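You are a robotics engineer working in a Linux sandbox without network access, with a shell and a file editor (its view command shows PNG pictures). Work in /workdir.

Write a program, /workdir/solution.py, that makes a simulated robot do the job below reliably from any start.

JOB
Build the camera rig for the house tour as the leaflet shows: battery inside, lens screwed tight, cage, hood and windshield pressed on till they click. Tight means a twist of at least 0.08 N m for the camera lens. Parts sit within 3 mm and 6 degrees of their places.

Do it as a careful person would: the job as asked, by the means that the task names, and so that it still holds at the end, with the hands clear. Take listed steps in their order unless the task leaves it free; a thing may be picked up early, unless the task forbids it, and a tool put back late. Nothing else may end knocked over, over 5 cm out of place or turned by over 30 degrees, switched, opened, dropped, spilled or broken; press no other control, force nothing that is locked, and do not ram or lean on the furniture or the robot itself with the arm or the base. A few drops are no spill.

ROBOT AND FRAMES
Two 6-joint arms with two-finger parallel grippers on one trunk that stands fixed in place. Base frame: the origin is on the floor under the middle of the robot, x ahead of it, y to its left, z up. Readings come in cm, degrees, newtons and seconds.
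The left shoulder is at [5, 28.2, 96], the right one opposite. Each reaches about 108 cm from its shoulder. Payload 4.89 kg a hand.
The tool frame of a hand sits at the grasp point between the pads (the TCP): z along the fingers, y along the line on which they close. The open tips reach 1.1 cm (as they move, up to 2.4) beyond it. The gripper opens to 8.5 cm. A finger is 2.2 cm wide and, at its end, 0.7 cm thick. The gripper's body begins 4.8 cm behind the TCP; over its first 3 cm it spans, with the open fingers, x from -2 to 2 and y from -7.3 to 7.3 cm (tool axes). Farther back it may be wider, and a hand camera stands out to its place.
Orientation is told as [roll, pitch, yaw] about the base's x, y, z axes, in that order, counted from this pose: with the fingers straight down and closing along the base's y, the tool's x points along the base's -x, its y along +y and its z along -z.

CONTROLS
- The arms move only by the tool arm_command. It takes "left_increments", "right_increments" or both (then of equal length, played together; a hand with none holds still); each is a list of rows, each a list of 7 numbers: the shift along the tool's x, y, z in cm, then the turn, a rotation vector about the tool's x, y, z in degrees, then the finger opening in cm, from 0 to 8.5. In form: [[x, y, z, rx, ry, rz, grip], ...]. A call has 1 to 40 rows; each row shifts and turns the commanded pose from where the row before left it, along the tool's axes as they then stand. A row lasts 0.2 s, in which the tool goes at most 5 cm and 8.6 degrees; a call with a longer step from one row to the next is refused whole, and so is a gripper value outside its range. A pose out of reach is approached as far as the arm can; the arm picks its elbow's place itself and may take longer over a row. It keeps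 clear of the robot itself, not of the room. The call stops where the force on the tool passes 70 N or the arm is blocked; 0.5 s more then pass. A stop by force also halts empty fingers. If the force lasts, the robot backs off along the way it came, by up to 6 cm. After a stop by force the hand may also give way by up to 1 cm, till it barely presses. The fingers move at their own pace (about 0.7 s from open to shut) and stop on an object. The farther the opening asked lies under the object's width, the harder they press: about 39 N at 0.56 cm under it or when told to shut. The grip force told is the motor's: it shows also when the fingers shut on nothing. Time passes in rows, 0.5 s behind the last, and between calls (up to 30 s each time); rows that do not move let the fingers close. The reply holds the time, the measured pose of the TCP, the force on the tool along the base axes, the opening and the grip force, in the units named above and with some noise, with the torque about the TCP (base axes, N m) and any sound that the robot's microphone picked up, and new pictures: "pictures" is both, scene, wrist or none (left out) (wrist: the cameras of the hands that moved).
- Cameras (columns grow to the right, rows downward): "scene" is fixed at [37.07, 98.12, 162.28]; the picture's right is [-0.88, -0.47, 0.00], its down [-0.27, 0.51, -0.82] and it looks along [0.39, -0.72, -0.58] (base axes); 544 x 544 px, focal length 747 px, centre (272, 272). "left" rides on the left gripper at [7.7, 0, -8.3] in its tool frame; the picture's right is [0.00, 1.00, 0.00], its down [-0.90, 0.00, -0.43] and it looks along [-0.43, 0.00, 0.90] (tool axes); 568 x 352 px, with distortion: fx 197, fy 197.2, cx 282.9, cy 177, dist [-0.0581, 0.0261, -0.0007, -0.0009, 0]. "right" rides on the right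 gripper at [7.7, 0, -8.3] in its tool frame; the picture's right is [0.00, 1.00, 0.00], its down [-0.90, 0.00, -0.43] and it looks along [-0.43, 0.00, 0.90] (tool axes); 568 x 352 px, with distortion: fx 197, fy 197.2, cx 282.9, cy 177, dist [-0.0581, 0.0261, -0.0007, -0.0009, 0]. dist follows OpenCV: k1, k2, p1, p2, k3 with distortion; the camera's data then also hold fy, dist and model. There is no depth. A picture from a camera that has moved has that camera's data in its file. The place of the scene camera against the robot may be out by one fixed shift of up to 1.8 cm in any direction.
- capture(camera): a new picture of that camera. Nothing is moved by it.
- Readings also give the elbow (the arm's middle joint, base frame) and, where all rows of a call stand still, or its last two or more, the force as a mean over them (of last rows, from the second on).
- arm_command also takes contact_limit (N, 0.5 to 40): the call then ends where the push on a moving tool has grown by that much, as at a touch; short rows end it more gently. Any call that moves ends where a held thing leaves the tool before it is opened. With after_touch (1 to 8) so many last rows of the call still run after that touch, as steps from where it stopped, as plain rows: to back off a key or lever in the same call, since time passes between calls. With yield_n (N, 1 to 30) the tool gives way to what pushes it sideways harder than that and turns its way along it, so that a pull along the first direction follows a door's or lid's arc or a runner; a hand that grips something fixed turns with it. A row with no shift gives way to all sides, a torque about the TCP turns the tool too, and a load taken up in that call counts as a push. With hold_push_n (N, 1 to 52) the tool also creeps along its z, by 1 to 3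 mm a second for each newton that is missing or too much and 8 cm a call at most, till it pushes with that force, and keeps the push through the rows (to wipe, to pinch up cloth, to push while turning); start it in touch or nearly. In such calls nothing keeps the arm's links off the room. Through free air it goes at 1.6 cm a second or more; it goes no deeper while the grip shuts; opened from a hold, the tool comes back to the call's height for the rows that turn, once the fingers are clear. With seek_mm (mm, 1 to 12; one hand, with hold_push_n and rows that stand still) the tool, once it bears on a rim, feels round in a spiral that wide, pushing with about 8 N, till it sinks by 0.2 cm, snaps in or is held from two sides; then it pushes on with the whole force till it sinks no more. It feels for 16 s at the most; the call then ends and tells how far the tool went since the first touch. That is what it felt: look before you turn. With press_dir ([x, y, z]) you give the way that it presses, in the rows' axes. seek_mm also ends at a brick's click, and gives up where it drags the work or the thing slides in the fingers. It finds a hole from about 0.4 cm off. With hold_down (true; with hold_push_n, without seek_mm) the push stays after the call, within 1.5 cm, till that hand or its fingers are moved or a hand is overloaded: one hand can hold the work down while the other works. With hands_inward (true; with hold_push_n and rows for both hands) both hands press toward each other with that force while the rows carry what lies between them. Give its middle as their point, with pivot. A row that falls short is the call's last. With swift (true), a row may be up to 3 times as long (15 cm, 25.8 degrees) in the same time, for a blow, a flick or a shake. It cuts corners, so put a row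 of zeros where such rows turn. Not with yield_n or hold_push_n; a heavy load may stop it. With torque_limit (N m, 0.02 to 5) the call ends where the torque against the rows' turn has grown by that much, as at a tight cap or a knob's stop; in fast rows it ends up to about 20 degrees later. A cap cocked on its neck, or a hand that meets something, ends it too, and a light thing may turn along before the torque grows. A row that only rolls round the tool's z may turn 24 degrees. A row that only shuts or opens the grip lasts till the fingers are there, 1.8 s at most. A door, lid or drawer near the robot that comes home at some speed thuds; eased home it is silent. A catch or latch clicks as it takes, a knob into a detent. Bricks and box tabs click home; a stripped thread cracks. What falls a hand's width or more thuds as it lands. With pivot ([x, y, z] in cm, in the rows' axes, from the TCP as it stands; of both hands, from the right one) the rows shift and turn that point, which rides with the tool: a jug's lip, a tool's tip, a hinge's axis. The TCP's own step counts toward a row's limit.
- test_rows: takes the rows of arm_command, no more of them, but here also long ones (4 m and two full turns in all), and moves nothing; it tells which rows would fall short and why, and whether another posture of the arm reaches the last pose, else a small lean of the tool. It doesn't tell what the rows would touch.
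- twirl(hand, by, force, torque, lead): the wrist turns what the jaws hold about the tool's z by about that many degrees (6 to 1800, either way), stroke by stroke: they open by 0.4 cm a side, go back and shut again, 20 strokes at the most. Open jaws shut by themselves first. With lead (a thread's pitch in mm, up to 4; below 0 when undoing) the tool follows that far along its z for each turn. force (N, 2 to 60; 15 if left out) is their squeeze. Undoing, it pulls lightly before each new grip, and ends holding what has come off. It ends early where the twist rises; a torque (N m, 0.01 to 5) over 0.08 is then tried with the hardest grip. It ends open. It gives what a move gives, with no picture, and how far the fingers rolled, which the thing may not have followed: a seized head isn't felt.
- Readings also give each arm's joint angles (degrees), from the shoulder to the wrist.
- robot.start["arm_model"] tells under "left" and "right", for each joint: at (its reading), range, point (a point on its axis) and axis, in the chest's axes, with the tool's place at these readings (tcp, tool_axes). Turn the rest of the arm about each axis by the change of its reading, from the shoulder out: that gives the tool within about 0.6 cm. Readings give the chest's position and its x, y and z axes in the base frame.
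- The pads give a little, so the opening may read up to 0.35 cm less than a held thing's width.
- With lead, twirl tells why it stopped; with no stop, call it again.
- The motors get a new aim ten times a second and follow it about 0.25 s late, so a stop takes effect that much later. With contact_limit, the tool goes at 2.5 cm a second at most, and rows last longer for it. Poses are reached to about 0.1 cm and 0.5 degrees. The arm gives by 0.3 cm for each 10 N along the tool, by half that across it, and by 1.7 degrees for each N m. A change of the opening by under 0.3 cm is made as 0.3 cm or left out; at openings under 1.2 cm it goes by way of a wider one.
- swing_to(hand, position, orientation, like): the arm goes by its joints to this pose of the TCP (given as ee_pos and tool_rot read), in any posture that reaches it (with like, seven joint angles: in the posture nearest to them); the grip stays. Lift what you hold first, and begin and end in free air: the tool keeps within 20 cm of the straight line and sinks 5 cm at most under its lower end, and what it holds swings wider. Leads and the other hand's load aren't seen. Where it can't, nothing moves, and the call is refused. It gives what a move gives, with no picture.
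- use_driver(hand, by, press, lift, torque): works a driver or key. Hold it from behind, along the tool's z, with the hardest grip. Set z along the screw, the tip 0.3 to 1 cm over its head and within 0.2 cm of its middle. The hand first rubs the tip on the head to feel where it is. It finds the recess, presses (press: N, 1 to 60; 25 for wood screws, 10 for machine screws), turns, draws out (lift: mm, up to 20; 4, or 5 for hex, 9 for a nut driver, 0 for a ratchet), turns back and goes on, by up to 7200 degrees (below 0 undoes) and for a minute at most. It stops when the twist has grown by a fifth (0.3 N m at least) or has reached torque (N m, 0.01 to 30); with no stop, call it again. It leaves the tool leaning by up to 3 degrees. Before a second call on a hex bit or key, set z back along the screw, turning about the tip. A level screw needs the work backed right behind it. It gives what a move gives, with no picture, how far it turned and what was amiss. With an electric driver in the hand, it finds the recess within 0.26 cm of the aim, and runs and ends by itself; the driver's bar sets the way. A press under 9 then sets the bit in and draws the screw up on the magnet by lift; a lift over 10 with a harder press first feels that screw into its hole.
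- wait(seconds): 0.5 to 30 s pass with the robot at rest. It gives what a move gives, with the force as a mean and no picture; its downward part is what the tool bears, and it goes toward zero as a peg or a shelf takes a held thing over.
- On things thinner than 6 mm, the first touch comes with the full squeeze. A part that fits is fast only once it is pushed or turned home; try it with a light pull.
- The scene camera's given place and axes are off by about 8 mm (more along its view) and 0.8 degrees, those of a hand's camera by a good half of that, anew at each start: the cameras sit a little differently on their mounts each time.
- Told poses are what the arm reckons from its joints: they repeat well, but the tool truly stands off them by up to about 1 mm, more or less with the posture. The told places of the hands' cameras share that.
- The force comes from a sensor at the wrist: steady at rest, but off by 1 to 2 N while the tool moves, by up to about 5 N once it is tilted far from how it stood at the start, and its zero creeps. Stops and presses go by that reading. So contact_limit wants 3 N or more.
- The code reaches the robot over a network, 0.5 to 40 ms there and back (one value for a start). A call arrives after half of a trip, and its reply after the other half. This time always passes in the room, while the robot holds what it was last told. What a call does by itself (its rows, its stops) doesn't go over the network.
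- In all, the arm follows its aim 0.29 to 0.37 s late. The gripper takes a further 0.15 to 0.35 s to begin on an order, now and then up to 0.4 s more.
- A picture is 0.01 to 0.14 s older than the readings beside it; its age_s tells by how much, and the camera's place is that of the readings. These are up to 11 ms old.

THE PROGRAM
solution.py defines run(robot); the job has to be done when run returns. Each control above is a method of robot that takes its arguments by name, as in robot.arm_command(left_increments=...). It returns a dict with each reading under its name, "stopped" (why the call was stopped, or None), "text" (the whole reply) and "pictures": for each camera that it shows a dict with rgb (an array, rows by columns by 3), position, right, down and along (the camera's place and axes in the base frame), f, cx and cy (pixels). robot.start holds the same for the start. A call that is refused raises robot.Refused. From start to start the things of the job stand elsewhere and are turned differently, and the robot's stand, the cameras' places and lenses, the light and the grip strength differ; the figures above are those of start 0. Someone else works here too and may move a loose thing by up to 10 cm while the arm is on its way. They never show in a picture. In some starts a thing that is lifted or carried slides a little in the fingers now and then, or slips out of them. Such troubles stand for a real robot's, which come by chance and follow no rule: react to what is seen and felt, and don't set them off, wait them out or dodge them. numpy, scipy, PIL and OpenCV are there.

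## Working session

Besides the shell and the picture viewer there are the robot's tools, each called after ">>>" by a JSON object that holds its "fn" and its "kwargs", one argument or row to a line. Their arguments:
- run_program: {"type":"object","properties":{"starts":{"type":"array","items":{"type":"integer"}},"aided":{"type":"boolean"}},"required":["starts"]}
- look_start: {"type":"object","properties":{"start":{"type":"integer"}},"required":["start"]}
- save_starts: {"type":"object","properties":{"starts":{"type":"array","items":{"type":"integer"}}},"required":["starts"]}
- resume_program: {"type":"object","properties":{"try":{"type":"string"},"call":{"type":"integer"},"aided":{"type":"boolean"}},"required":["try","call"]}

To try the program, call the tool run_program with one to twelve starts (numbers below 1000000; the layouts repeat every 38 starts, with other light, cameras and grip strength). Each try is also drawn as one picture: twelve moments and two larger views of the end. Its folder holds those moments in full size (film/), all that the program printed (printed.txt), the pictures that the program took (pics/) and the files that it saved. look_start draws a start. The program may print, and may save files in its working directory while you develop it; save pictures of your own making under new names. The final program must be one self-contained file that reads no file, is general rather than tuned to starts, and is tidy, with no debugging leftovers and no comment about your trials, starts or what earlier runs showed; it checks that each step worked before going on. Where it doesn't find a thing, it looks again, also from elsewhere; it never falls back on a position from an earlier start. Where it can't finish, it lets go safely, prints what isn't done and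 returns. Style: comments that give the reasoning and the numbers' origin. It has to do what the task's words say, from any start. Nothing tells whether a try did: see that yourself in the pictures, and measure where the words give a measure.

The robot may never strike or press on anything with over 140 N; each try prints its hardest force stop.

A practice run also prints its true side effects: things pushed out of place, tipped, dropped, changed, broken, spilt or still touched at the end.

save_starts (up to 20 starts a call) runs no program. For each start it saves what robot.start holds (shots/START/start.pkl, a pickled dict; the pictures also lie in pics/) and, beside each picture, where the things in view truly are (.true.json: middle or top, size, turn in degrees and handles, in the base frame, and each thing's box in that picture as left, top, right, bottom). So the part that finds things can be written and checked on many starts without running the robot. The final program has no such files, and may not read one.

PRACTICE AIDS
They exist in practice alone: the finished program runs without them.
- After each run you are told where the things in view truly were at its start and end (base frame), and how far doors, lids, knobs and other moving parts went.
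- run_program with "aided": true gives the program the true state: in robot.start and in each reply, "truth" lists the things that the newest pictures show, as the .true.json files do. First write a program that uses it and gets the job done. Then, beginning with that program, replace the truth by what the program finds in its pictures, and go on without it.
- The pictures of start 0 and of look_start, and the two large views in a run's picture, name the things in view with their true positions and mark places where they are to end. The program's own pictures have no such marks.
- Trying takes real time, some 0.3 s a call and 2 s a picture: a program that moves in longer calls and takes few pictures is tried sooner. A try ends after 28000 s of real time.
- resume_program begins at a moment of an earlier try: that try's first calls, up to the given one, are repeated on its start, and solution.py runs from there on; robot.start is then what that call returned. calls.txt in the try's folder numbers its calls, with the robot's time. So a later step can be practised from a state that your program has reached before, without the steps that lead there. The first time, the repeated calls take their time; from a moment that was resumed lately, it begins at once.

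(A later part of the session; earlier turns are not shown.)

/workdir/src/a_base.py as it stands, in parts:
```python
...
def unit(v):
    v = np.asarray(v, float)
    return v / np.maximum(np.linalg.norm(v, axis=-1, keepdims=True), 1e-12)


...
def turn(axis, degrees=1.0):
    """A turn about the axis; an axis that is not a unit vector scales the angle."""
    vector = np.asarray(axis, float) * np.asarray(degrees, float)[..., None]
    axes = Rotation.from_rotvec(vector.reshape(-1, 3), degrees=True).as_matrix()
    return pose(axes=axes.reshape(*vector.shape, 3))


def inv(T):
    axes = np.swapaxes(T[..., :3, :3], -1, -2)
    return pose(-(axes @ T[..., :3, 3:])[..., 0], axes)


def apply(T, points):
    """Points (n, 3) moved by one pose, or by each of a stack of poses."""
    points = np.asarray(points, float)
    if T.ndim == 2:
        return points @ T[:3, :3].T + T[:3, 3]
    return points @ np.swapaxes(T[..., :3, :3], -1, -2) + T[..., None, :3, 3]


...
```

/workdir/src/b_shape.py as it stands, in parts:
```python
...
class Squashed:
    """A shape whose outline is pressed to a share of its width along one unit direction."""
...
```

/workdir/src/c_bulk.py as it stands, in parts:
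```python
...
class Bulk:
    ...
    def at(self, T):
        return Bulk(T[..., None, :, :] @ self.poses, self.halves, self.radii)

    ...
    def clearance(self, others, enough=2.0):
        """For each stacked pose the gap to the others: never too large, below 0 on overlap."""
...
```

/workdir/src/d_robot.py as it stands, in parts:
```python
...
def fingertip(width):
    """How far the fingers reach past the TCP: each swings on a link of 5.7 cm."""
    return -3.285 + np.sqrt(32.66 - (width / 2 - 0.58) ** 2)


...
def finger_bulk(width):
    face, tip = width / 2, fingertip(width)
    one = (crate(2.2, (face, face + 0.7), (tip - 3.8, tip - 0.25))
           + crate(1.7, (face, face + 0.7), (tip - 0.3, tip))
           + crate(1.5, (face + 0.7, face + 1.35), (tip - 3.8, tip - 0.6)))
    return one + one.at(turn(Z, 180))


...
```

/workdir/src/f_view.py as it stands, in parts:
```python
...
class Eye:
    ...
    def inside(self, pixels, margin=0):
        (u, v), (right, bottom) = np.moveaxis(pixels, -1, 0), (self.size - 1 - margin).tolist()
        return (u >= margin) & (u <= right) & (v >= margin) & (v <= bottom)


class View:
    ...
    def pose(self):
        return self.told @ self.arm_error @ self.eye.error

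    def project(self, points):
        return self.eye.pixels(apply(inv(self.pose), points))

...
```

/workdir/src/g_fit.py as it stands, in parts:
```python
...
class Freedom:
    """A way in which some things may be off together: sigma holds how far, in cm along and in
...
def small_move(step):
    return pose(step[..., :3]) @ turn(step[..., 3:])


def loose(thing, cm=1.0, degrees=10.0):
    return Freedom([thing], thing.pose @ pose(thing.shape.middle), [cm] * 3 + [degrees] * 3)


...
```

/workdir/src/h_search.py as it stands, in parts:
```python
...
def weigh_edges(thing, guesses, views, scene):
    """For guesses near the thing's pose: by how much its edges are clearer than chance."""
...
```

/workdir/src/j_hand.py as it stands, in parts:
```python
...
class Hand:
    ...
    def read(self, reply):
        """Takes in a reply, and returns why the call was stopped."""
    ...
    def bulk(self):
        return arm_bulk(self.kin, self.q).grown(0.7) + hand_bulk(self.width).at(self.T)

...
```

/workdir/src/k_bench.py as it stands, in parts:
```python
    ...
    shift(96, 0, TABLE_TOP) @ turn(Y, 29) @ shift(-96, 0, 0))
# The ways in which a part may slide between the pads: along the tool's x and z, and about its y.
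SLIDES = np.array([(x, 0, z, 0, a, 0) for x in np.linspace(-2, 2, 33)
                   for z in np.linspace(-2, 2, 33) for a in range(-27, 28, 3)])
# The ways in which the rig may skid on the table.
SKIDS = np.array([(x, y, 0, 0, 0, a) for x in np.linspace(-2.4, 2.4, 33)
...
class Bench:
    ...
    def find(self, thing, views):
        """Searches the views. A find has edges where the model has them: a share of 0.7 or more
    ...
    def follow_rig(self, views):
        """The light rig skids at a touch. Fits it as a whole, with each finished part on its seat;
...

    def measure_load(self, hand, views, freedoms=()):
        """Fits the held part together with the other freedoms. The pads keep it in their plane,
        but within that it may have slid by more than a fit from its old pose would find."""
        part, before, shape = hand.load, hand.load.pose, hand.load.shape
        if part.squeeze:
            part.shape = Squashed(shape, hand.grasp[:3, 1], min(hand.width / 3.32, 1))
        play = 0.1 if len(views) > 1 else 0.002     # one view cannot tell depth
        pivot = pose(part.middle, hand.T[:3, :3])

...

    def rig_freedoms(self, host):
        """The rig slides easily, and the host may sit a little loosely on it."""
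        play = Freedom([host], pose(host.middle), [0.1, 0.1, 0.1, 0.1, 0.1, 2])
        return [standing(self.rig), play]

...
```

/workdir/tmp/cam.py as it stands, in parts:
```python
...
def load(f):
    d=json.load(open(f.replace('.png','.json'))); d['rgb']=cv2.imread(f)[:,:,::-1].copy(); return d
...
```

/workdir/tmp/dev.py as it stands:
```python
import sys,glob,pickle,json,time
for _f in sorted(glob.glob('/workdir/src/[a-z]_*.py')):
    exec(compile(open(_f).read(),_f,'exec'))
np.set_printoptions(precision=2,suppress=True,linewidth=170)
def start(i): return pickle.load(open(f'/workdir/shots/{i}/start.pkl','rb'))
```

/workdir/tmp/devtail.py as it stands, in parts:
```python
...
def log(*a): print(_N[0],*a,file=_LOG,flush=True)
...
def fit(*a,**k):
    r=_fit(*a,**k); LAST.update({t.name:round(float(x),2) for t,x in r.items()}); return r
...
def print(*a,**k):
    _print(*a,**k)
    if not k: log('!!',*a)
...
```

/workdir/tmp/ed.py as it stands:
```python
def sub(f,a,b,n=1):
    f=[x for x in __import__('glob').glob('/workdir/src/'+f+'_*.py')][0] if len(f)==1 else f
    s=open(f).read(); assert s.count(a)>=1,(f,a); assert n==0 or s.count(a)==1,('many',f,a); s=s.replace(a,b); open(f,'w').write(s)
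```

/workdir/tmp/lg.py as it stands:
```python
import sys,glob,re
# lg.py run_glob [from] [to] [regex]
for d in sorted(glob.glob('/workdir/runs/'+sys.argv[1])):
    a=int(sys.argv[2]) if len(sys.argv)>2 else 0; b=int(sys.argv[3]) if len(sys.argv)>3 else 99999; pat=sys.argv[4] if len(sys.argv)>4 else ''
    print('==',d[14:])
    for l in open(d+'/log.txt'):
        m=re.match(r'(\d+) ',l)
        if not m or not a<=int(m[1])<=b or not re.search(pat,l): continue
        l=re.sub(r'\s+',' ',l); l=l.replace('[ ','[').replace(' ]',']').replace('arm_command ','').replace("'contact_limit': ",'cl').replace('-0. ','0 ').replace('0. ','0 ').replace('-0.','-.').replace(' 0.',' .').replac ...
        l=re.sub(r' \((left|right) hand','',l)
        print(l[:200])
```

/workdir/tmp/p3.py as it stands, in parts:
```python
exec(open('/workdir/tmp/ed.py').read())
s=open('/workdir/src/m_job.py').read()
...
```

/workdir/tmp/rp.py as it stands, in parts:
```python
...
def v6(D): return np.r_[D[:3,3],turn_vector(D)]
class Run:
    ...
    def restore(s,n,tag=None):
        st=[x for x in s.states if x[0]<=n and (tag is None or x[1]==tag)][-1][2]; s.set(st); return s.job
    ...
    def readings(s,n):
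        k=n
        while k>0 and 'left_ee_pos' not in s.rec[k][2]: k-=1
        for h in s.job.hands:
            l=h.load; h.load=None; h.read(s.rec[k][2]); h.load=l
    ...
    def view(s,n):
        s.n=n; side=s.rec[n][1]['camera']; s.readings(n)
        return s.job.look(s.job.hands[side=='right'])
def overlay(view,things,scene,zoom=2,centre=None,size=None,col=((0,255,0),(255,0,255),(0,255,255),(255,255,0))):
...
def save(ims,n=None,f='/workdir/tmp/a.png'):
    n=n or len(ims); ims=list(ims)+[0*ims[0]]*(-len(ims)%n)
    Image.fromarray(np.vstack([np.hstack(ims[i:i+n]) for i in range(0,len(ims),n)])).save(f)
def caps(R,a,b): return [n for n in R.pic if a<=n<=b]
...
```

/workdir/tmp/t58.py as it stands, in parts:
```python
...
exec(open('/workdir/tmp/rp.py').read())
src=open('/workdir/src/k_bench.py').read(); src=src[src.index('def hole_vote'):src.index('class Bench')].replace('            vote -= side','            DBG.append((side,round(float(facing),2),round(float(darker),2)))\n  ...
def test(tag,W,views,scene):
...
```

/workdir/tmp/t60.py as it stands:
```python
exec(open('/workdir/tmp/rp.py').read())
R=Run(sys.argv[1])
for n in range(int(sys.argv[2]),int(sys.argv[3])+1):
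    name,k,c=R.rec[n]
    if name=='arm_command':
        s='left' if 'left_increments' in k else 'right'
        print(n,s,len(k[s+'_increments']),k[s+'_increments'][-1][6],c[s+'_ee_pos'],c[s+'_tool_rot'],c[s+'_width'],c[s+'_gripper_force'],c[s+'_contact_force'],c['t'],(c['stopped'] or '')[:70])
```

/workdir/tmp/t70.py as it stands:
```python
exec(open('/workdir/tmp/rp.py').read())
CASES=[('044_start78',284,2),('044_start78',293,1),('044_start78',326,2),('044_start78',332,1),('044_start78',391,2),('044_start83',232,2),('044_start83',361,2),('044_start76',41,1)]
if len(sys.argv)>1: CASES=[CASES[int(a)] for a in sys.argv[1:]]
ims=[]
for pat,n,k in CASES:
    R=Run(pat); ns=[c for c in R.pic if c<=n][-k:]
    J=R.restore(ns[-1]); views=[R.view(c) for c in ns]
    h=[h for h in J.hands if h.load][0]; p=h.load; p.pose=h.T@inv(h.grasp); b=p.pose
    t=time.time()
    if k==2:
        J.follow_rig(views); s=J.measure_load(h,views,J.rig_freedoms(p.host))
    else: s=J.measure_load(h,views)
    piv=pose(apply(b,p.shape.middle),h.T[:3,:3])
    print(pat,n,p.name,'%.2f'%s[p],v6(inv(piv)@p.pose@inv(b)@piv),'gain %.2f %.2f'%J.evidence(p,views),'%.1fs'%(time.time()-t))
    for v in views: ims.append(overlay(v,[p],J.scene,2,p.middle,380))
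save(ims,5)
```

View /workdir/tmp/a.png

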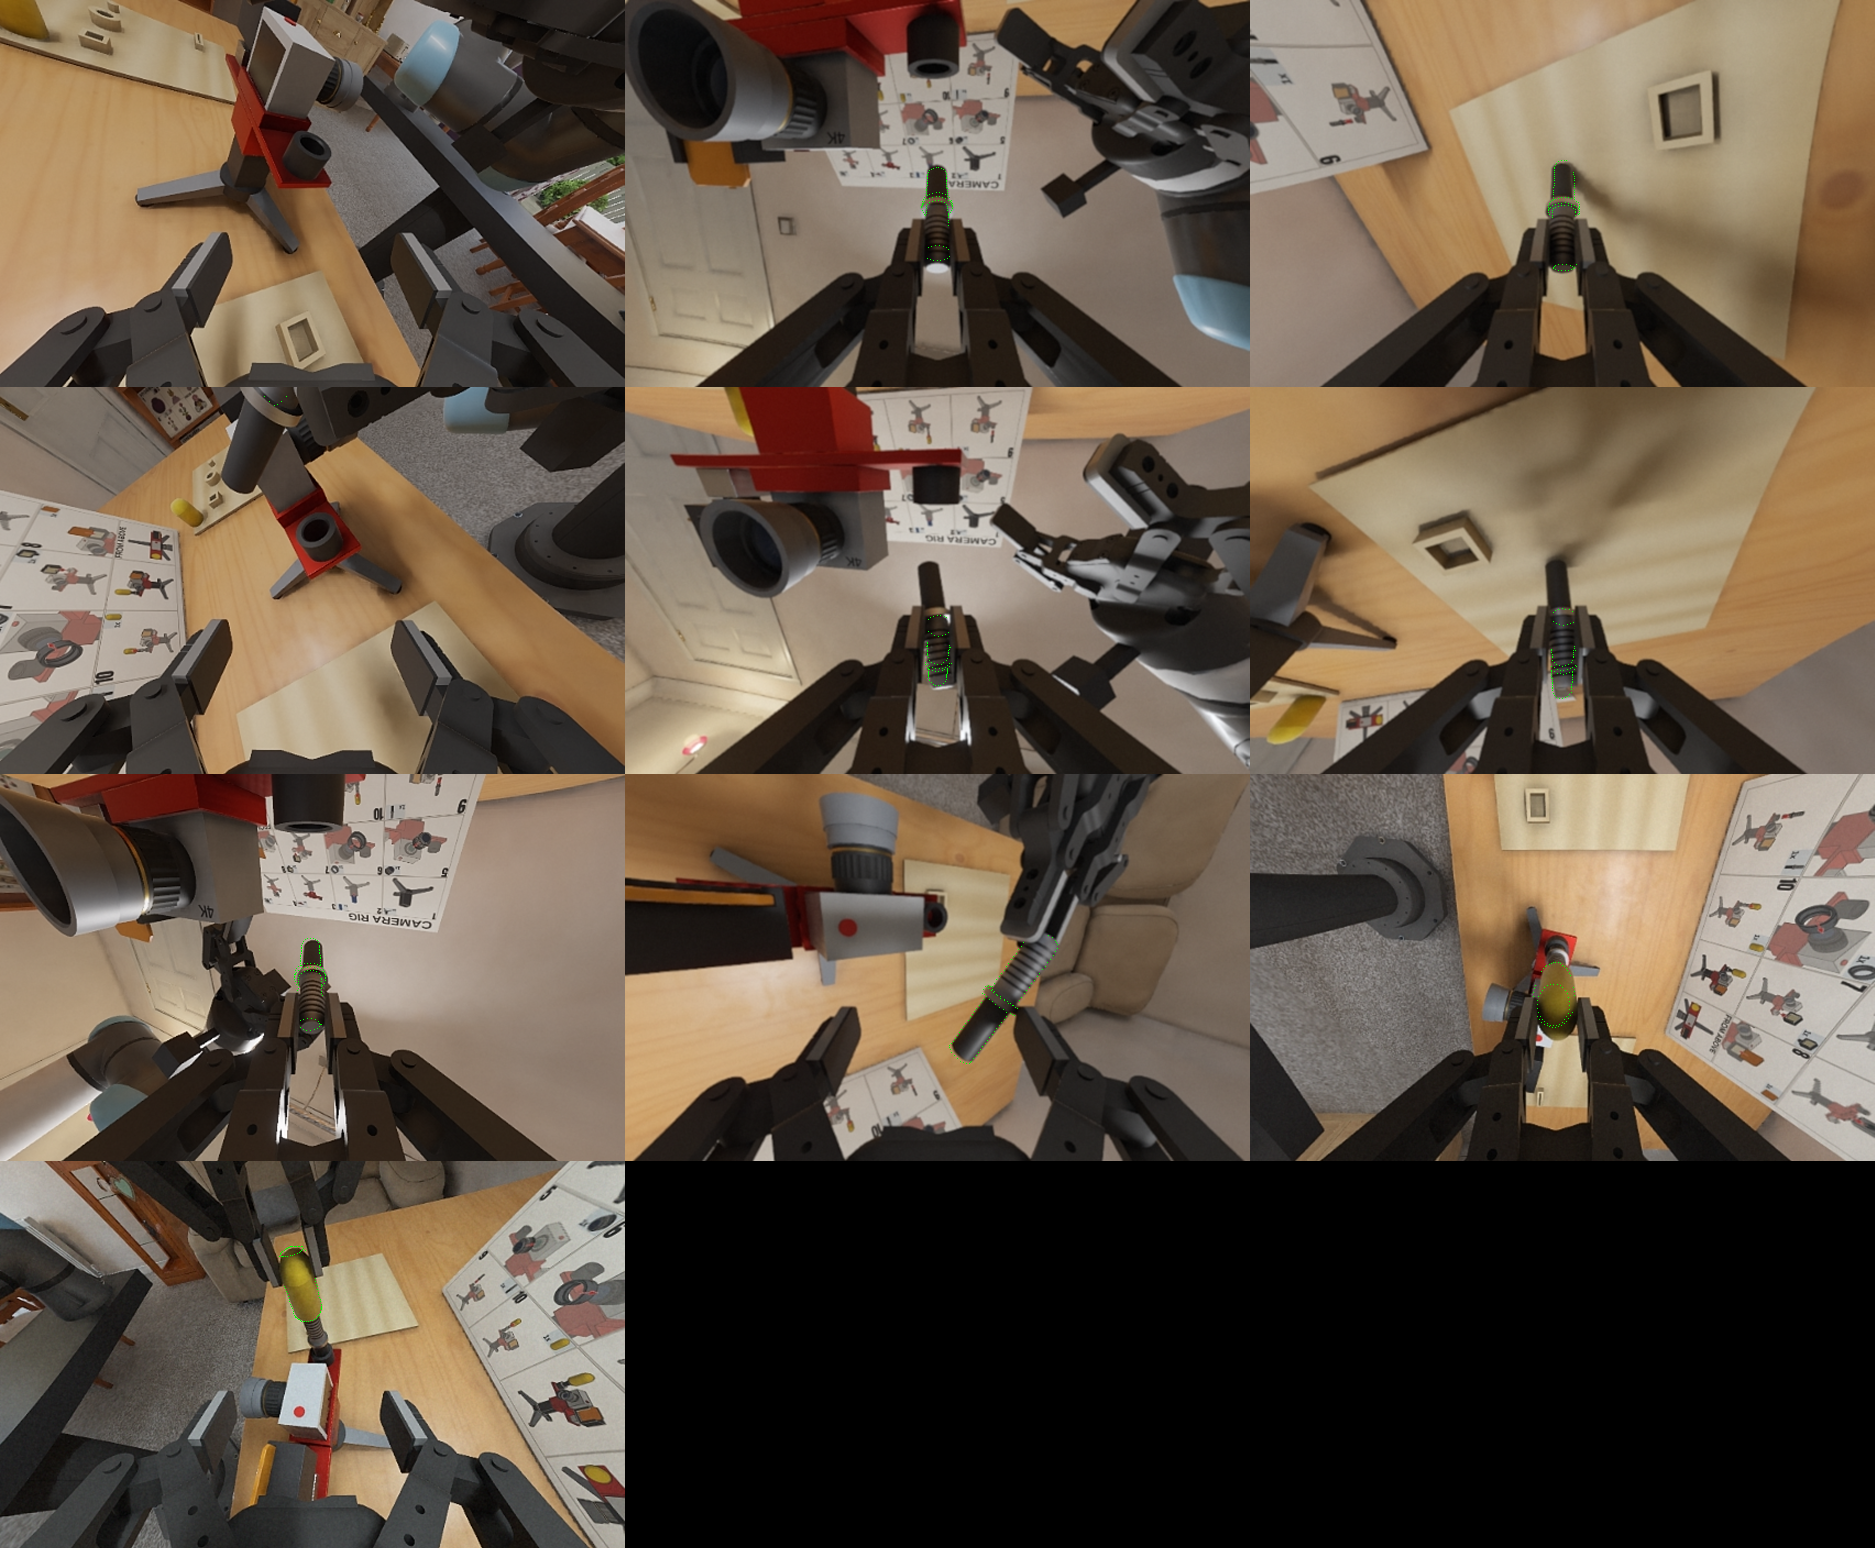

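```bash
cd /workdir && cat tmp/x1.py; cat > tmp/p4.py <<'E'
exec(open('/workdir/tmp/ed.py').read())
s=open('/workdir/src/k_bench.py').read()
a=s.index('    def measure_load'); b=s.index('    def rig_freedoms')
s=s[:a]+'''    def likely_slides(self, hand, views, before, swings, slides):
        """The poses, 2.5 mm or more apart, to which the held part seems most likely to have slid."""
        part, pivot = hand.load, pose(apply(before, hand.load.shape.middle), hand.T[:3, :3])
        moves, tried, scores = pivot @ small_move(slides) @ inv(pivot), [], []
        for part.pose in pivot @ turn(Y, swings) @ inv(pivot) @ before:
            pinched = part.bulk.at(inv(hand.T) @ moves @ part.pose).clearance(finger_bulk(0), 0) < 0
            tried.append(moves[pinched] @ part.pose)
            scores.append(weigh_edges(part, tried[-1], views, self.scene))
        tried, scores = np.concatenate(tried), np.concatenate(scores)
        tried = tried[np.argsort(-scores)[:np.sum(scores > 0.8 * scores.max())]]
        corners, kept = part.shape.hull[::len(part.shape.hull) // 8], []
        while len(tried) and len(kept) < 5:
            kept.append(tried[0])
            tried = tried[np.abs(apply(tried - tried[0], corners)).max((1, 2)) > 0.25]
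        return kept

    def measure_load(self, hand, views, freedoms=()):
        """Fits the held part together with the other freedoms. The pads keep it in their plane,
        but within that it may have slid by more than a fit from its old pose would find."""
        part, before, shape = hand.load, hand.load.pose, hand.load.shape
        if part.squeeze:
            part.shape = Squashed(shape, hand.grasp[:3, 1], min(hand.width / 3.32, 1))
        play = 0.1 if len(views) > 1 else 0.002     # one view cannot tell depth

        def fitted(start, others=(), sigmas=(2, 1.7, 1.4, 1.2, 1, 0.8)):
            part.pose = start
            between = Freedom([part], pose(part.middle, hand.T[:3, :3]),
                              [0.5, play, 0.5, 10 * play, 10, 10 * play])
            return fit(views, [between, *others], self.scene, sigmas)

        support = fitted(before, freedoms, (3, 2.5, 2, 1.7, 1.4, 1.2, 1, 0.8, 0.8))
        merit, best = support[part], part.pose
        for swings, slides, doubt in SLIDES:
            for start in self.likely_slides(hand, views, before, swings, slides):
                found = fitted(start)[part]
                if found - doubt > merit:
                    merit, support[part], best = found - doubt, found, part.pose
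            if support[part] > 0.72:
                break
        part.pose, part.shape, hand.grasp = best, shape, inv(best) @ hand.T
        return support

'''+s[b:]
a=s.index('# The ways in which a part may slide'); b=s.index('# The ways in which the rig')
s=s[:a]+'''# The ways in which a part may slide between the pads, the near ones and the far ones: its swings
# about the tool's y, small moves round each, and by how much better they must fit to be believed.
SLIDES = [(swings, np.array([(x, 0, z, 0, a, 0) for x in cm for z in cm for a in degrees]), doubt)
          for swings, cm, degrees, doubt in (
              ([0], np.linspace(-2, 2, 33), range(-27, 28, 3), 0.04),
              (range(-80, 81, 20), np.linspace(-5, 5, 51), range(-8, 9, 4), 0.08))]
'''+s[b:]
open('/workdir/src/k_bench.py','w').write(s)
E
cp -r src /tmp/src_bak1; python tmp/p4.py; python tmp/t70.py
```

```text
def _run(robot):
    job=Job(robot); part=job.parts[-1]; hand=[h for h in job.hands if h.load][0]
    seat=inv(part.host.pose)@part.home; G0=hand.grasp
    ax=hand.T[:3,1]*[1,1,0]; ax=unit(ax); ay=np.cross(Z,ax)
    def over(height,n=(0,0)): return pose(n[0]*ax+n[1]*ay)@part.host.pose@seat@shift(z=height)@hand.grasp
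    def meas():
        views=[job.look(h) for h in job.hands]; job.follow_rig(views); job.measure_load(hand,views,job.rig_freedoms(part.host))
    for n in TRIALS:
        log('!! trial',n)
        for _ in range(2): hand.settle(over(4.3)); meas()
        hand.settle(over(4.3,n))
        for o,h in STEPS:
            hand.jaws(o); w=hand.width,hand.pinch
            hand.line(over(h,n),0.1,contact_limit=3); log('  step',o,h,w,hand.width,hand.pinch)
        meas(); log('!! height %.2f'%part.height)
        if part.height<3.3:
            hand.hold=None; hand.jaws(4.2); meas(); part.pose=part.like(part.pose,part.host.pose@seat)
            P=part.pose; hand.load=None; hand.line(P@G0,0.3); hand.jaws(3.1); hand.take(part); hand.hold=None
            hand.line(over(4.6),0.3); hand.jaws(2.3); hand.hold=2.3; meas()
        else:
            hand.jaws(2.3); hand.line(over(4.6),0.3)
TRIALS=[(0,0),(0.15,0),(0,0.15),(-0.2,-0.2),(0.35,0),(0,-0.35),(0,0.5)]
STEPS=[(2.3,3.6),(2.62,3.5),(2.94,3.4),(3.26,2.7)]
044_start78 284 microphone 0.89 [ -1.35   0.     2.16   0.15 -55.73  -0.18] gain 0.45 0.93 3.6s
044_start78 293 microphone 0.78 [  0.44  -0.     0.89   0.   -69.12  -0.  ] gain 1.99 0.95 2.0s
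044_start78 326 microphone 0.61 [-1.24 -0.01 -1.13  0.13 27.54  0.61] gain 0.70 0.95 3.1s
044_start78 332 microphone 0.45 [ 0.19 -0.   -0.28 -0.   -0.34 -0.  ] gain 1.99 0.89 1.7s
044_start78 391 microphone 0.89 [ -1.64   0.13   3.9   -0.36 -75.68   0.46] gain 1.44 1.95 3.8s
044_start83 232 light 0.83 [ 0.07  0.05  2.09 -0.49  3.26 -0.24] gain 1.53 1.69 3.4s
044_start83 361 windshield 0.75 [-0.02  0.09  3.1  -0.49  0.32  0.03] gain 0.54 1.86 5.9s
044_start76 41 tripod 0.84 [-0.09  0.    0.09  0.    0.16 -0.  ] gain 2.61 0.90 1.1s
```

View /workdir/tmp/a.png

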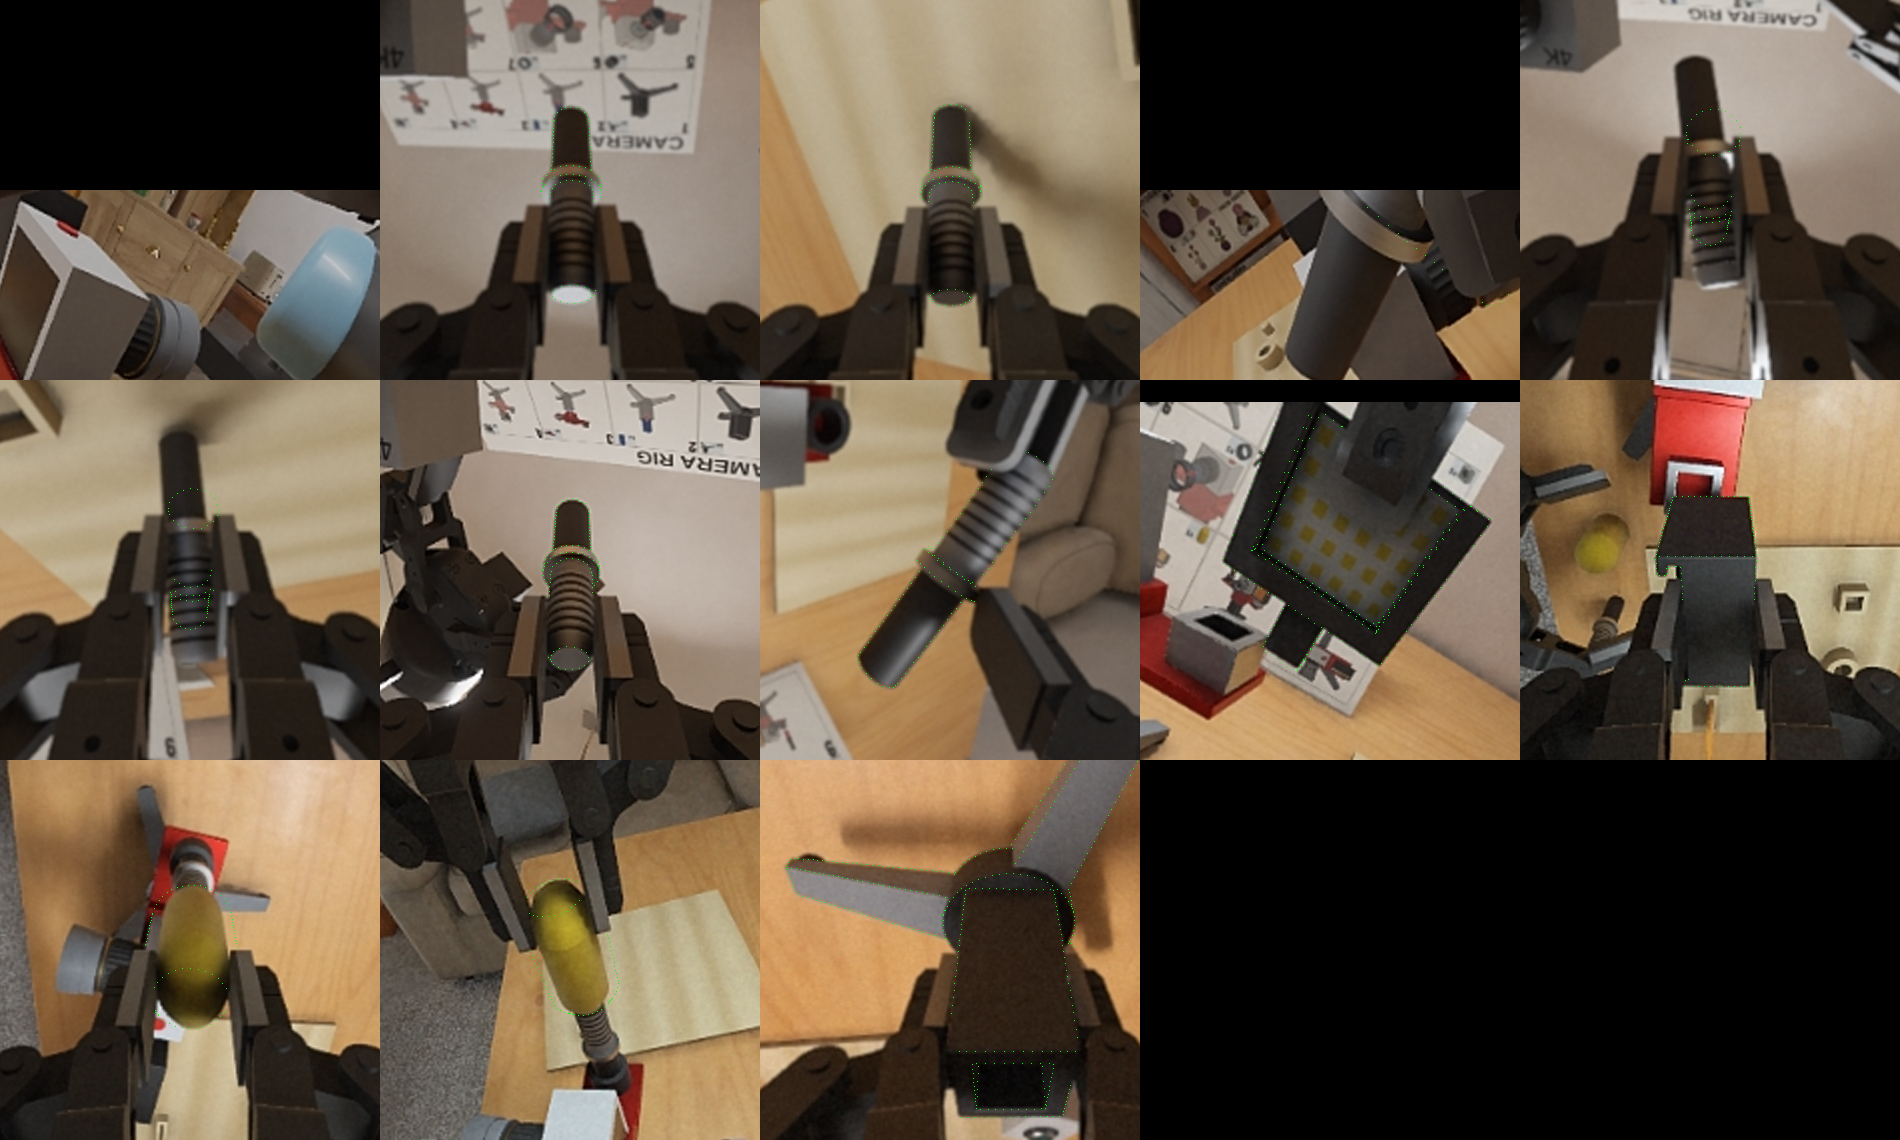

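```bash
cd /workdir && cat > tmp/t73.py <<'E'
exec(open('/workdir/tmp/rp.py').read())
for d in sorted(sum((glob.glob('/workdir/runs/'+a) for a in sys.argv[1:]),[])):
    R=Run(d.split('/')[-1]); wide=0; tot=0
    for l in open(d+'/log.txt'):
        m=re.match(r'(\d+)\s+load \[(.*?)\] (\S+)',l)
        if not m: continue
        n=int(m[1]); k=1+('host' in l); ns=[c for c in R.pic if c<=n][-k:]
        J=R.restore(ns[-1]); views=[R.view(c) for c in ns]
        hs=[h for h in J.hands if h.load]
        if not hs: continue
        h=hs[0]; p=h.load; p.pose=h.T@inv(h.grasp); b=p.pose
        if k==2:
            J.follow_rig(views); s=J.measure_load(h,views,J.rig_freedoms(p.host))
        else: s=J.measure_load(h,views)
        old=np.array(m[2].split(),float); new=v6(inv(b)@p.pose); tot+=1; wide+=s[p]<=.72
        if np.abs(new-old)[:3].max()>.15 or np.abs(new-old)[3:].max()>3: print(d[-11:],n,k,p.name,old,m[3],'->',new,'%.2f'%s[p],flush=True)
    print(d,tot,wide,flush=True)
E
(OMP_NUM_THREADS=1 python tmp/t73.py '043*' '044*' > tmp/o1.txt 2>&1 &) ; sleep 1; python tmp/lg.py 044_start79 340 480 | head -70
```

```text
== 044_start79
363 SEATED battery 
363 SEATED cage 
363 SEATED camera [0 .05 -.05 .08 -.01 .11] .80 g1.1 [0 .08 -.07 .56 .02 .27] .80 g1.1 
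363 SEATED lens 
363 SEATED hood 
363 SEATED light [-.03 -.01 -.07 .08 -.03 -.26] .78 g1.2 [-.04 .01 -.09 .14 -.09 -.56] .79 g1.2 
363 UNSEATED filter [0 .01 .01 -.01 -.04 .02] .37 g-2.7 [.04 .17 3.71 .32 -2.39 -2.99] .38 g-2.8 
363 find filter .66 [89.5 -8.47 75.96] [.2 .95 -.22] 
369 !! Looking again, since the filter had to be drawn into the open. 
419 SEATED battery 
419 SEATED cage 
419 SEATED camera [0 .05 -.04 .04 -.03 .11] .81 g1.1 [.01 .07 -.05 .23 -.1 .33] .81 g1.1 
419 SEATED lens 
419 SEATED hood 
419 SEATED light [-.03 0 -.06 .1 -.04 -.25] .82 g1.4 [-.04 .02 -.09 .21 -.1 -.54] .82 g1.4 
419 find filter .66 [89.5 -8.5 75.97] [.2 .95 -.22] 
425 !! Looking again, since the filter had to be drawn into the open. 
470 SEATED battery 
470 SEATED cage 
470 SEATED camera [0 .05 -.04 .02 -.02 .11] .79 g1.0 [.01 .07 -.05 .18 -.02 .31] .79 g1.0 
470 SEATED lens 
470 SEATED hood 
470 SEATED light [-.03 0 -.07 .09 -.03 -.28] .80 g1.3 [-.03 .02 -.09 .22 -.08 -.58] .81 g1.3 
470 find filter .68 [89.51 -8.47 75.98] [-.2 .95 .22] 
470 plan filter right w4.6 lean 18 final 987s 
473 confirm [.01 -.01 -.02 .35 -.94 -.17] .68 
478 > r {cl3.5} [-.3, .1, .5] [row 11] 
```

```bash
cd /workdir && python tmp/lg.py 044_start79 478 1100 '!!|plan|find f|closed|confirm' | head -60; cat > tmp/t74.py <<'E'
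exec(open('/workdir/tmp/rp.py').read())
R=Run('044_start79'); ims=[]
for a,b in ((330,363),(860,896)):
    J=R.restore(b+2); p=J.parts[7]; print(p.pose)
    vs=[R.view(c) for c in caps(R,a,b)]
    vs.sort(key=lambda v:np.linalg.norm(v.pose[:3,3]-p.middle)+100*(not v.eye.inside(v.project(p.middle),20)))
    ims+=[overlay(v,[p],J.scene,4,p.middle,400) for v in vs[:4]]
save(ims,4)
E
python tmp/t74.py
```

```text
== 044_start79
485 !! Looking again, since the fingers did not close on the filter as they should. 
532 plan filter right w4.6 lean 16 final 1078s 
535 confirm [.01 0 -.01 .14 -.98 -.15] .59 
546 !! Looking again, since the fingers did not close on the filter as they should. 
597 plan filter right w4.6 lean 15 final 1159s 
600 confirm [0 0 0 .07 -.23 .26] .66 
611 !! Looking again, since the fingers did not close on the filter as they should. 
662 plan filter right w4.6 lean 14 final 1253s 
665 confirm [.02 -.01 .03 .47 -.98 .08] .67 
676 !! Looking again, since the fingers did not close on the filter as they should. 
724 plan filter right w4.6 lean 17 final 1340s 
727 confirm [0 .01 0 .18 .32 -.32] .74 
739 !! Looking again, since the fingers did not close on the filter as they should. 
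795 !! Looking again, since the filter had to be drawn into the open. 
842 find filter .74 [88.06 -6.93 74.79] [-.1 .99 -.03] 
848 !! Looking again, since the filter had to be drawn into the open. 
896 find filter .79 [88.04 -6.97 74.98] [-.02 1. .02] 
902 !! Looking again, since the filter had to be drawn into the open. 
951 find filter .73 [88.09 -6.89 74.91] [.02 1. -.03] 
957 !! Giving up, since the filter had to be drawn into the open. 
960 !! Not done: filter, microphone, windshield 
960 !! calls 960 1852s cpu 292s 
[[ 0.63 -0.3  -0.71 91.4 ]
 [-0.75  0.   -0.66 -6.7 ]
 [ 0.2   0.95 -0.22 76.55]
 [ 0.    0.    0.    1.  ]]
[[ 0.77  0.02 -0.64 89.74]
 [-0.64  0.   -0.77 -4.93]
 [-0.02  1.    0.02 74.93]
 [ 0.    0.    0.    1.  ]]
```

View /workdir/tmp/a.png

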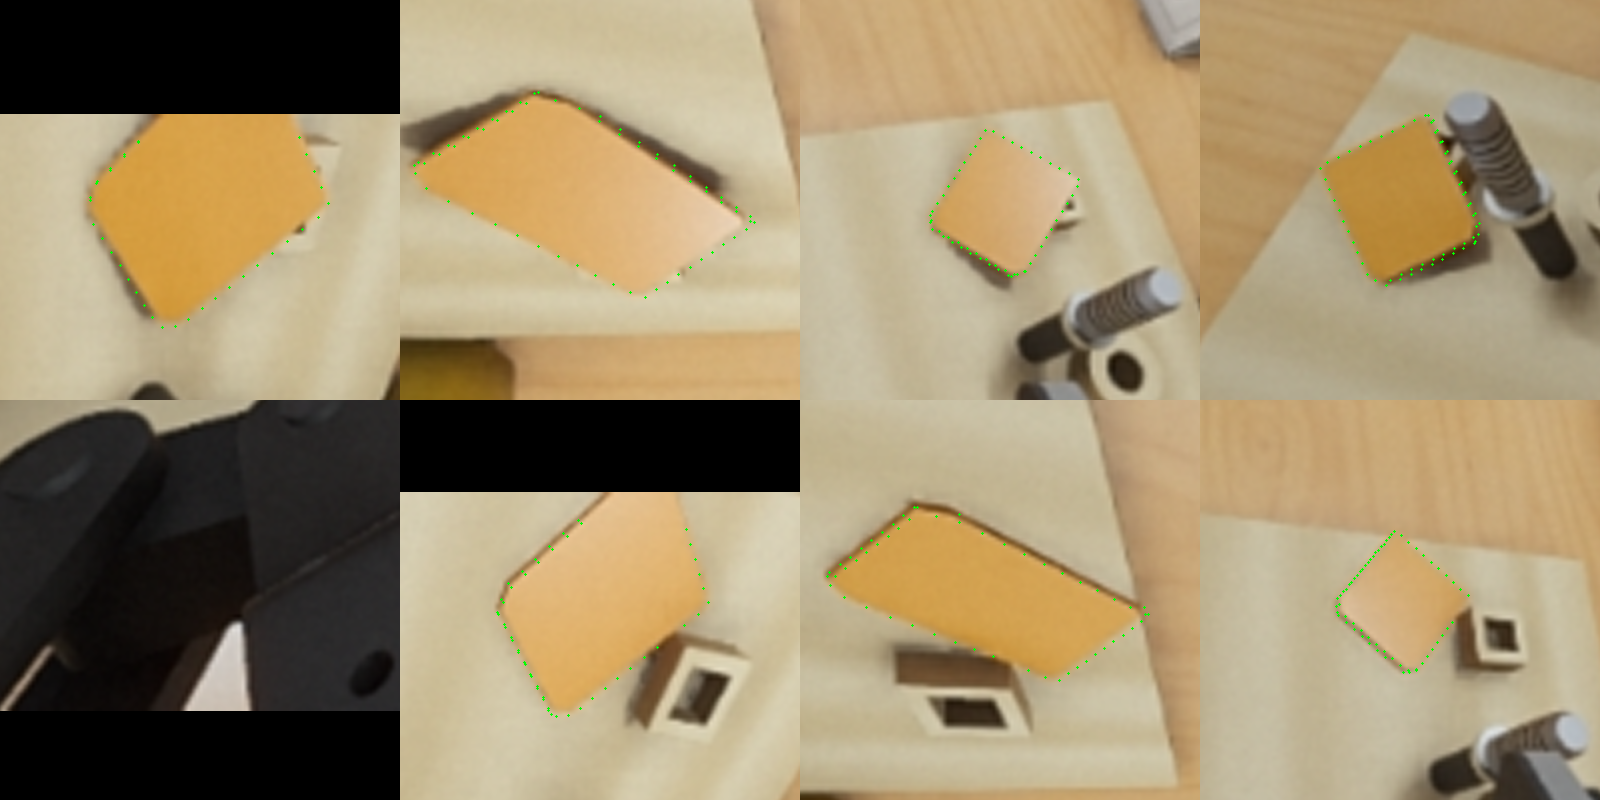

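```bash
cd /workdir && python tmp/t60.py 044_start79 471 485 | cut -c1-200; cat > tmp/t75.py <<'E'
exec(open('/workdir/tmp/rp.py').read())
R=Run('044_start79'); J=R.restore(476); p=J.parts[7]; h=J.hands[1]
for n in (477,478,482,483):
    R.readings(n); w=h.width
    tips=apply(h.T,[(0,w/2,fingertip(w)),(0,-w/2,fingertip(w))]); print(n,w,tips,apply(inv(p.pose),tips), h.T[:3,2])
print(apply(p.pose,[(2.3,0,3.6),(-2.3,0,3.6)]))
save([overlay(R.view(473),[p],J.scene,3)])
E
python tmp/t75.py; cat tmp/t44.py
```

```text
471 right 1 6.0 [84.63, -0.36, 93.11] [58.0, 32.7, 3.0] 6.01 0.1 [-2.4, -4.6, -2.0] 1067.4 
472 right 16 6.0 [87.37, -7.78, 85.26] [-12.0, -13.0, 42.9] 6.01 0.0 [0.1, 0.0, 1.0] 1071.3 
474 right 3 6.0 [89.57, -7.76, 84.07] [0.0, -0.1, 42.0] 6.01 0.1 [-0.4, 0.3, 0.8] 1072.9 
475 right 1 6.0 [89.38, -7.87, 84.02] [0.1, 0.0, 41.9] 6.01 0.0 [-0.1, 0.1, 0.3] 1073.7 
476 right 10 6.0 [89.39, -7.88, 79.12] [0.1, 0.0, 41.9] 6.01 0.1 [-0.1, -0.5, 0.6] 1076.4 
477 right 3 6.0 [89.39, -7.89, 78.55] [0.1, 0.0, 41.9] 6.01 0.1 [0.0, 0.0, 0.6] 1077.6 
478 right 13 6.0 [89.42, -7.9, 78.02] [0.0, 0.0, 41.9] 6.01 0.0 [-0.3, 0.1, 0.5] 1080.3 stopped in row 11 (right hand): the force on the tool changed by as mu
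479 right 2 5.3999999999999995 [89.44, -7.9, 78.15] [0.0, 0.0, 41.9] 5.39 0.1 [-0.1, -0.8, 1.2] 1081.3 
480 right 2 5.0 [89.43, -7.91, 78.22] [0.0, 0.0, 41.9] 4.99 0.3 [0.0, -0.2, 1.0] 1082.5 
481 right 2 4.699999999999999 [89.44, -7.93, 78.27] [-0.1, 0.0, 41.9] 4.71 0.1 [0.4, -1.0, 1.3] 1084.2 
482 right 2 4.3999999999999995 [89.43, -7.87, 78.32] [-0.1, 0.0, 41.9] 4.43 0.1 [-0.4, -0.4, 0.5] 1085.9 
483 right 1 4.1 [89.44, -7.88, 78.35] [-0.2, 0.0, 41.9] 4.15 0.6 [0.1, -1.0, 1.2] 1087.4 
484 right 1 6.0 [89.44, -7.89, 78.35] [-0.2, 0.0, 41.9] 6.04 0.0 [-0.1, -0.2, 0.2] 1088.7 
485 right 7 6.0 [89.45, -7.89, 85.3] [-0.2, 0.0, 41.9] 6.04 0.0 [-0.4, -0.1, -0.2] 1092.1 
477 6.01 [[ 87.38  -5.65  76.67]
 [ 91.39 -10.12  76.65]] [[ 3.32  1.31  3.17]
 [-2.56  0.07  3.06]] [-0.  0. -1.]
478 6.01 [[ 87.41  -5.66  76.13]
 [ 91.43 -10.14  76.13]] [[ 3.4   0.79  3.06]
 [-2.48 -0.44  2.96]] [ 0.  0. -1.]
482 4.43 [[87.95 -6.22 76.13]
 [90.91 -9.52 76.13]] [[ 2.64  0.62  3.07]
 [-1.7  -0.28  3.  ]] [ 0. -0. -1.]
483 4.15 [[88.06 -6.34 76.11]
 [90.83 -9.43 76.13]] [[ 2.49  0.57  3.07]
 [-1.58 -0.26  3.  ]] [ 0. -0. -1.]
[[88.73 -6.13 75.72]
 [91.64 -9.57 76.66]]
from t43 import *
cases={1:'9.1 12.1 18.0 18.1 19.1 22.1',3:'3.1 10.1 11.0 12.1 22.1',4:'0.0 1.1 4.0',5:'8.1 23.1',6:'3.1 4.1 11.1 22.0',7:'0.0 0.1 1.0 1.1 2.0 2.1 3.0 3.1 4.0 4.1 5.0 6.1',8:'17.1 22.0',9:'3.0 3.1 4.1 5.0 10.1'}
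for k in map(int,sys.argv[1:]):
    for c in cases[k].split():
        i,seed=map(int,c.split('.')); J,P=dropped(i,k,seed); t=time.time(); r=np.linalg.norm((P.middle-J.tripod.pose[:3,3])[:2])
        J.play(J.parts[k+1] if k<9 else None); print(P.name,c,'r%.0f %.0fs'%(r,time.time()-t),*J.log,flush=True)
```

```bash
cd /workdir && cat > tmp/t76.py <<'E'
exec(open('/workdir/tmp/rp.py').read())
R=Run('044_start79'); ims=[]
x,z=np.meshgrid(np.linspace(-3.2,3.2,448),np.linspace(5.86,-.54,448))
for n,m in ((473,474),(600,601),(727,728)):
    J=R.restore(n+3); p=J.parts[7]; v=R.view(n); fit([v],[loose(p)],J.scene)
    side=np.sign(apply(inv(p.pose),v.pose[:3,3])[1])
    px=v.project(apply(p.pose,np.dstack([x,0*x+.14*side,z]))).astype(np.float32)
    im=cv2.remap(v.rgb,px,None,cv2.INTER_CUBIC)
    for q in p.shape.points: cv2.circle(im,(int((q[0]+3.2)*70),int((5.86-q[2])*70)),1,(0,255,0),-1)
    ims.append(im)
J=R.restore(898); p=J.parts[7]
vs=[R.view(c) for c in caps(R,850,896)]
vs.sort(key=lambda v:np.linalg.norm(v.pose[:3,3]-p.middle)/abs(unit(v.pose[:3,3]-p.middle)[2])+100*(not v.eye.inside(v.project(p.middle),20)))
for v in vs[:3]:
    side=np.sign(apply(inv(p.pose),v.pose[:3,3])[1])
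    px=v.project(apply(p.pose,np.dstack([x,0*x+.14*side,z]))).astype(np.float32)
    im=cv2.remap(v.rgb,px,None,cv2.INTER_CUBIC)
    for q in p.shape.points: cv2.circle(im,(int((q[0]+3.2)*70),int((5.86-q[2])*70)),1,(0,255,0),-1)
    ims.append(im)
save(ims,3)
E
python tmp/t76.py; cat tmp/t43.py; cat tmp/dry.py; cat tmp/o1.txt
```

```text
from dry import *
def dropped(i,k,seed):
    rng=np.random.default_rng([i,k,seed]); J=Dry(i); J.tripod.pose=J.rig_place(); J.tripod.on=J.tripod.fast=True
    for p in J.parts[1:k]: p.pose=p.host.pose@p.seat; p.on=p.fast=True
    P=J.parts[k]
    for _ in range(500):
        s=rng.uniform(0,1.05); xy=P.middle[:2]*(1-s)+J.tripod.pose[:2,3]*s+rng.normal(0,4,2)
        ups=[u for u in P.ups if not (P.name=='filter' and abs(u[1])<.5)]
        up=ups[rng.integers(len(ups))]
        if P.name in('microphone','windshield','battery') and up[2] and rng.random()<.8: continue
        T=turn(Z,rng.uniform(0,360))@inv(frame((0,0,0),up,Y if up[0] else X)); T=pose(np.r_[xy,0]-apply(T,P.shape.middle)*[1,1,0])@T
        on=[b for b in J.boards if (np.abs(apply(inv(b.pose),np.r_[xy,74])[:2])<b.shape.high[:2]).all()]
        T[2,3]+=(74.8 if on else 74)-lowest(P.shape,T)+.02
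        if xy[0]>J.table.middle[0]-38 and P.bulk.at(T[None]).clearance(sum((t.bulk.at(t.pose) for t in J.scene if t is not P),NOTHING))[0]>-.05: P.pose=T; return J,P
if __name__=='__main__':
  for k in range(1,10):
    bad=[];n=0
    for i in range(24):
      if i==21: continue
      for seed in range(2):
        J,P=dropped(i,k,seed); n+=1
        ok=any(np.isfinite(J.access(h,P,g,P.pose,np.ones(len(g.poses),bool),False)[0]).any() for h in J.hands for g in P.grips)
        if not ok:
            near=min((P.bulk.at(P.pose[None]).clearance(t.bulk.at(t.pose),9)[0],t.name) for t in J.scene if t not in (P,J.table) and not(t in J.boards and P.middle[2]-74>0 and lowest(P.shape,P.pose)>74.5))
            bad.append('%d.%d:%s%.1f/r%.0f'%(i,seed,near[1][:4],near[0],np.linalg.norm((P.middle-J.tripod.pose[:3,3])[:2])))
    print(P.name,len(bad),'/',n,*bad[:14],flush=True)
from dev import *
import dev, traceback, os
class Fake:
    class Refused(Exception): pass
    def __init__(s,i): s.start=start(i); s.hands={}; s.calls=0; s.rows=0
    def reply(s,h,T,w):
        r={'stopped':None,'text':''}; q=h.kin.inverse(T)[0]; assert not np.isnan(q).any()
        r[h.side+'_ee_pos']=T[:3,3]; r[h.side+'_tool_rot']=Rotation.from_matrix(T[:3,:3]@FINGERS_DOWN).as_euler('xyz',degrees=True)
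        r[h.side+'_joint angles']=np.insert(q,2,0); r[h.side+'_width']=w; r[h.side+'_gripper_force']=30; return r
    def arm_command(s,**k):
        side='left' if 'left_increments' in k else 'right'; h=s.hands[side]; T=h.aim; s.calls+=1
        for r in k[side+'_increments']:
            r=np.array(r); assert np.linalg.norm(r[:3])<=5 and (np.linalg.norm(r[3:6])<=8.6 or abs(r[5])<=24),r; T=T@small_move(r[:6]); s.rows+=1
        return s.reply(h,T,max(r[6],getattr(h,'stop',0)))
GR={}
def find_grasps(part,*a,f=dev.find_grasps):
    key=(part.name,a)
    if key not in GR: GR[key]=f(part,*a)
    return GR[key]
dev.find_grasps=find_grasps
class Dry(Job):
    def __init__(s,i,P=None):
        s.robot=Fake(i); Job.__init__(s,s.robot); s.robot.hands={h.side:h for h in s.hands}; s.log=[]
        P=P or pickle.load(open(f'/workdir/tmp/res/{i}.pkl','rb'))[1]
        for t in [s.table,s.leaflet,*s.boards,*s.parts]: t.pose=P[t.name]
    def look(s,h): return None
    def confirm(s,*a): pass
    def check_for_moves(s,*a): pass
    def measure_load(s,*a): pass
    def measure(s,*a): pass
    def follow_rig(s,*a): pass
    def check_seat(s,p,*a): p.pose=p.home
    def push(s,*a): return True
    def close_on(s,hand,part,T,g): hand.line(T); hand.stop=g.width; hand.jaws(0); hand.stop=g.width
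    def withdraw(s,hand,o): hand.stop=0; Job.withdraw(s,hand,o)
    def insert(s,hand,part,over):
        h=[h for h in np.arange(.25,part.rim,.1) if s.has_room(hand,over(h))]
        hand.line(over(h[0] if h[0]>.3 else 0)); part.on=True; part.fast=not part.squeeze
        o=s.other(hand)
        if part is s.lens:
            R=hand.T@turn(Z,np.arange(0,360,15)); s.log.append('[roll %.1f]'%hand_bulk(4.2).at(R).clearance(s.clutter(part,s.camera)+o.bulk(),5).min())
        s.log.append('%s@%.0f'%(part.name[:3],angle_between(hand.grasp[:3,2],-part.way))+('^%.1f'%h[0] if h[0]>.3 else ''))
    def put_down(s,hand,part,T):
        s.travel(hand,shift(z=HOVER)@T@hand.grasp); hand.line(T@hand.grasp); s.let_go(hand); part.pose=T
        s.log.append('DOWN(%s %s %.0f,%.0f up%s yaw%.0f)'%(hand.side[0],part.name[:3],*T[:2,3],T[2,:3].round().astype(int),angle_about(Z,X,T[:3,0])))
    def play(j,until=None):
        n=0
        try:
            while j.undone() and n<40 and j.undone()[0] is not until:
                p=j.undone()[0]; n+=1; was=p.middle
                try: j.advance(p)
                except Trouble as e:
                    if 'drawn' not in str(e) or n>12: raise
                    j.log.append('DRAG%s'%(p.middle-was).round())
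        except Trouble as e: j.log.append('TROUBLE %s: %s'%(p.name,e)); return False
        except Exception: j.log.append(traceback.format_exc()[-900:]); return False
        return n<40
if __name__=='__main__':
  for i in map(int,sys.argv[1:]):
    j=Dry(i); t0=time.time(); j.play()
    print(i,'%.0fs'%(time.time()-t0),j.robot.calls,' '.join(j.log),flush=True)
/workdir/runs/043_start49 20 3
```

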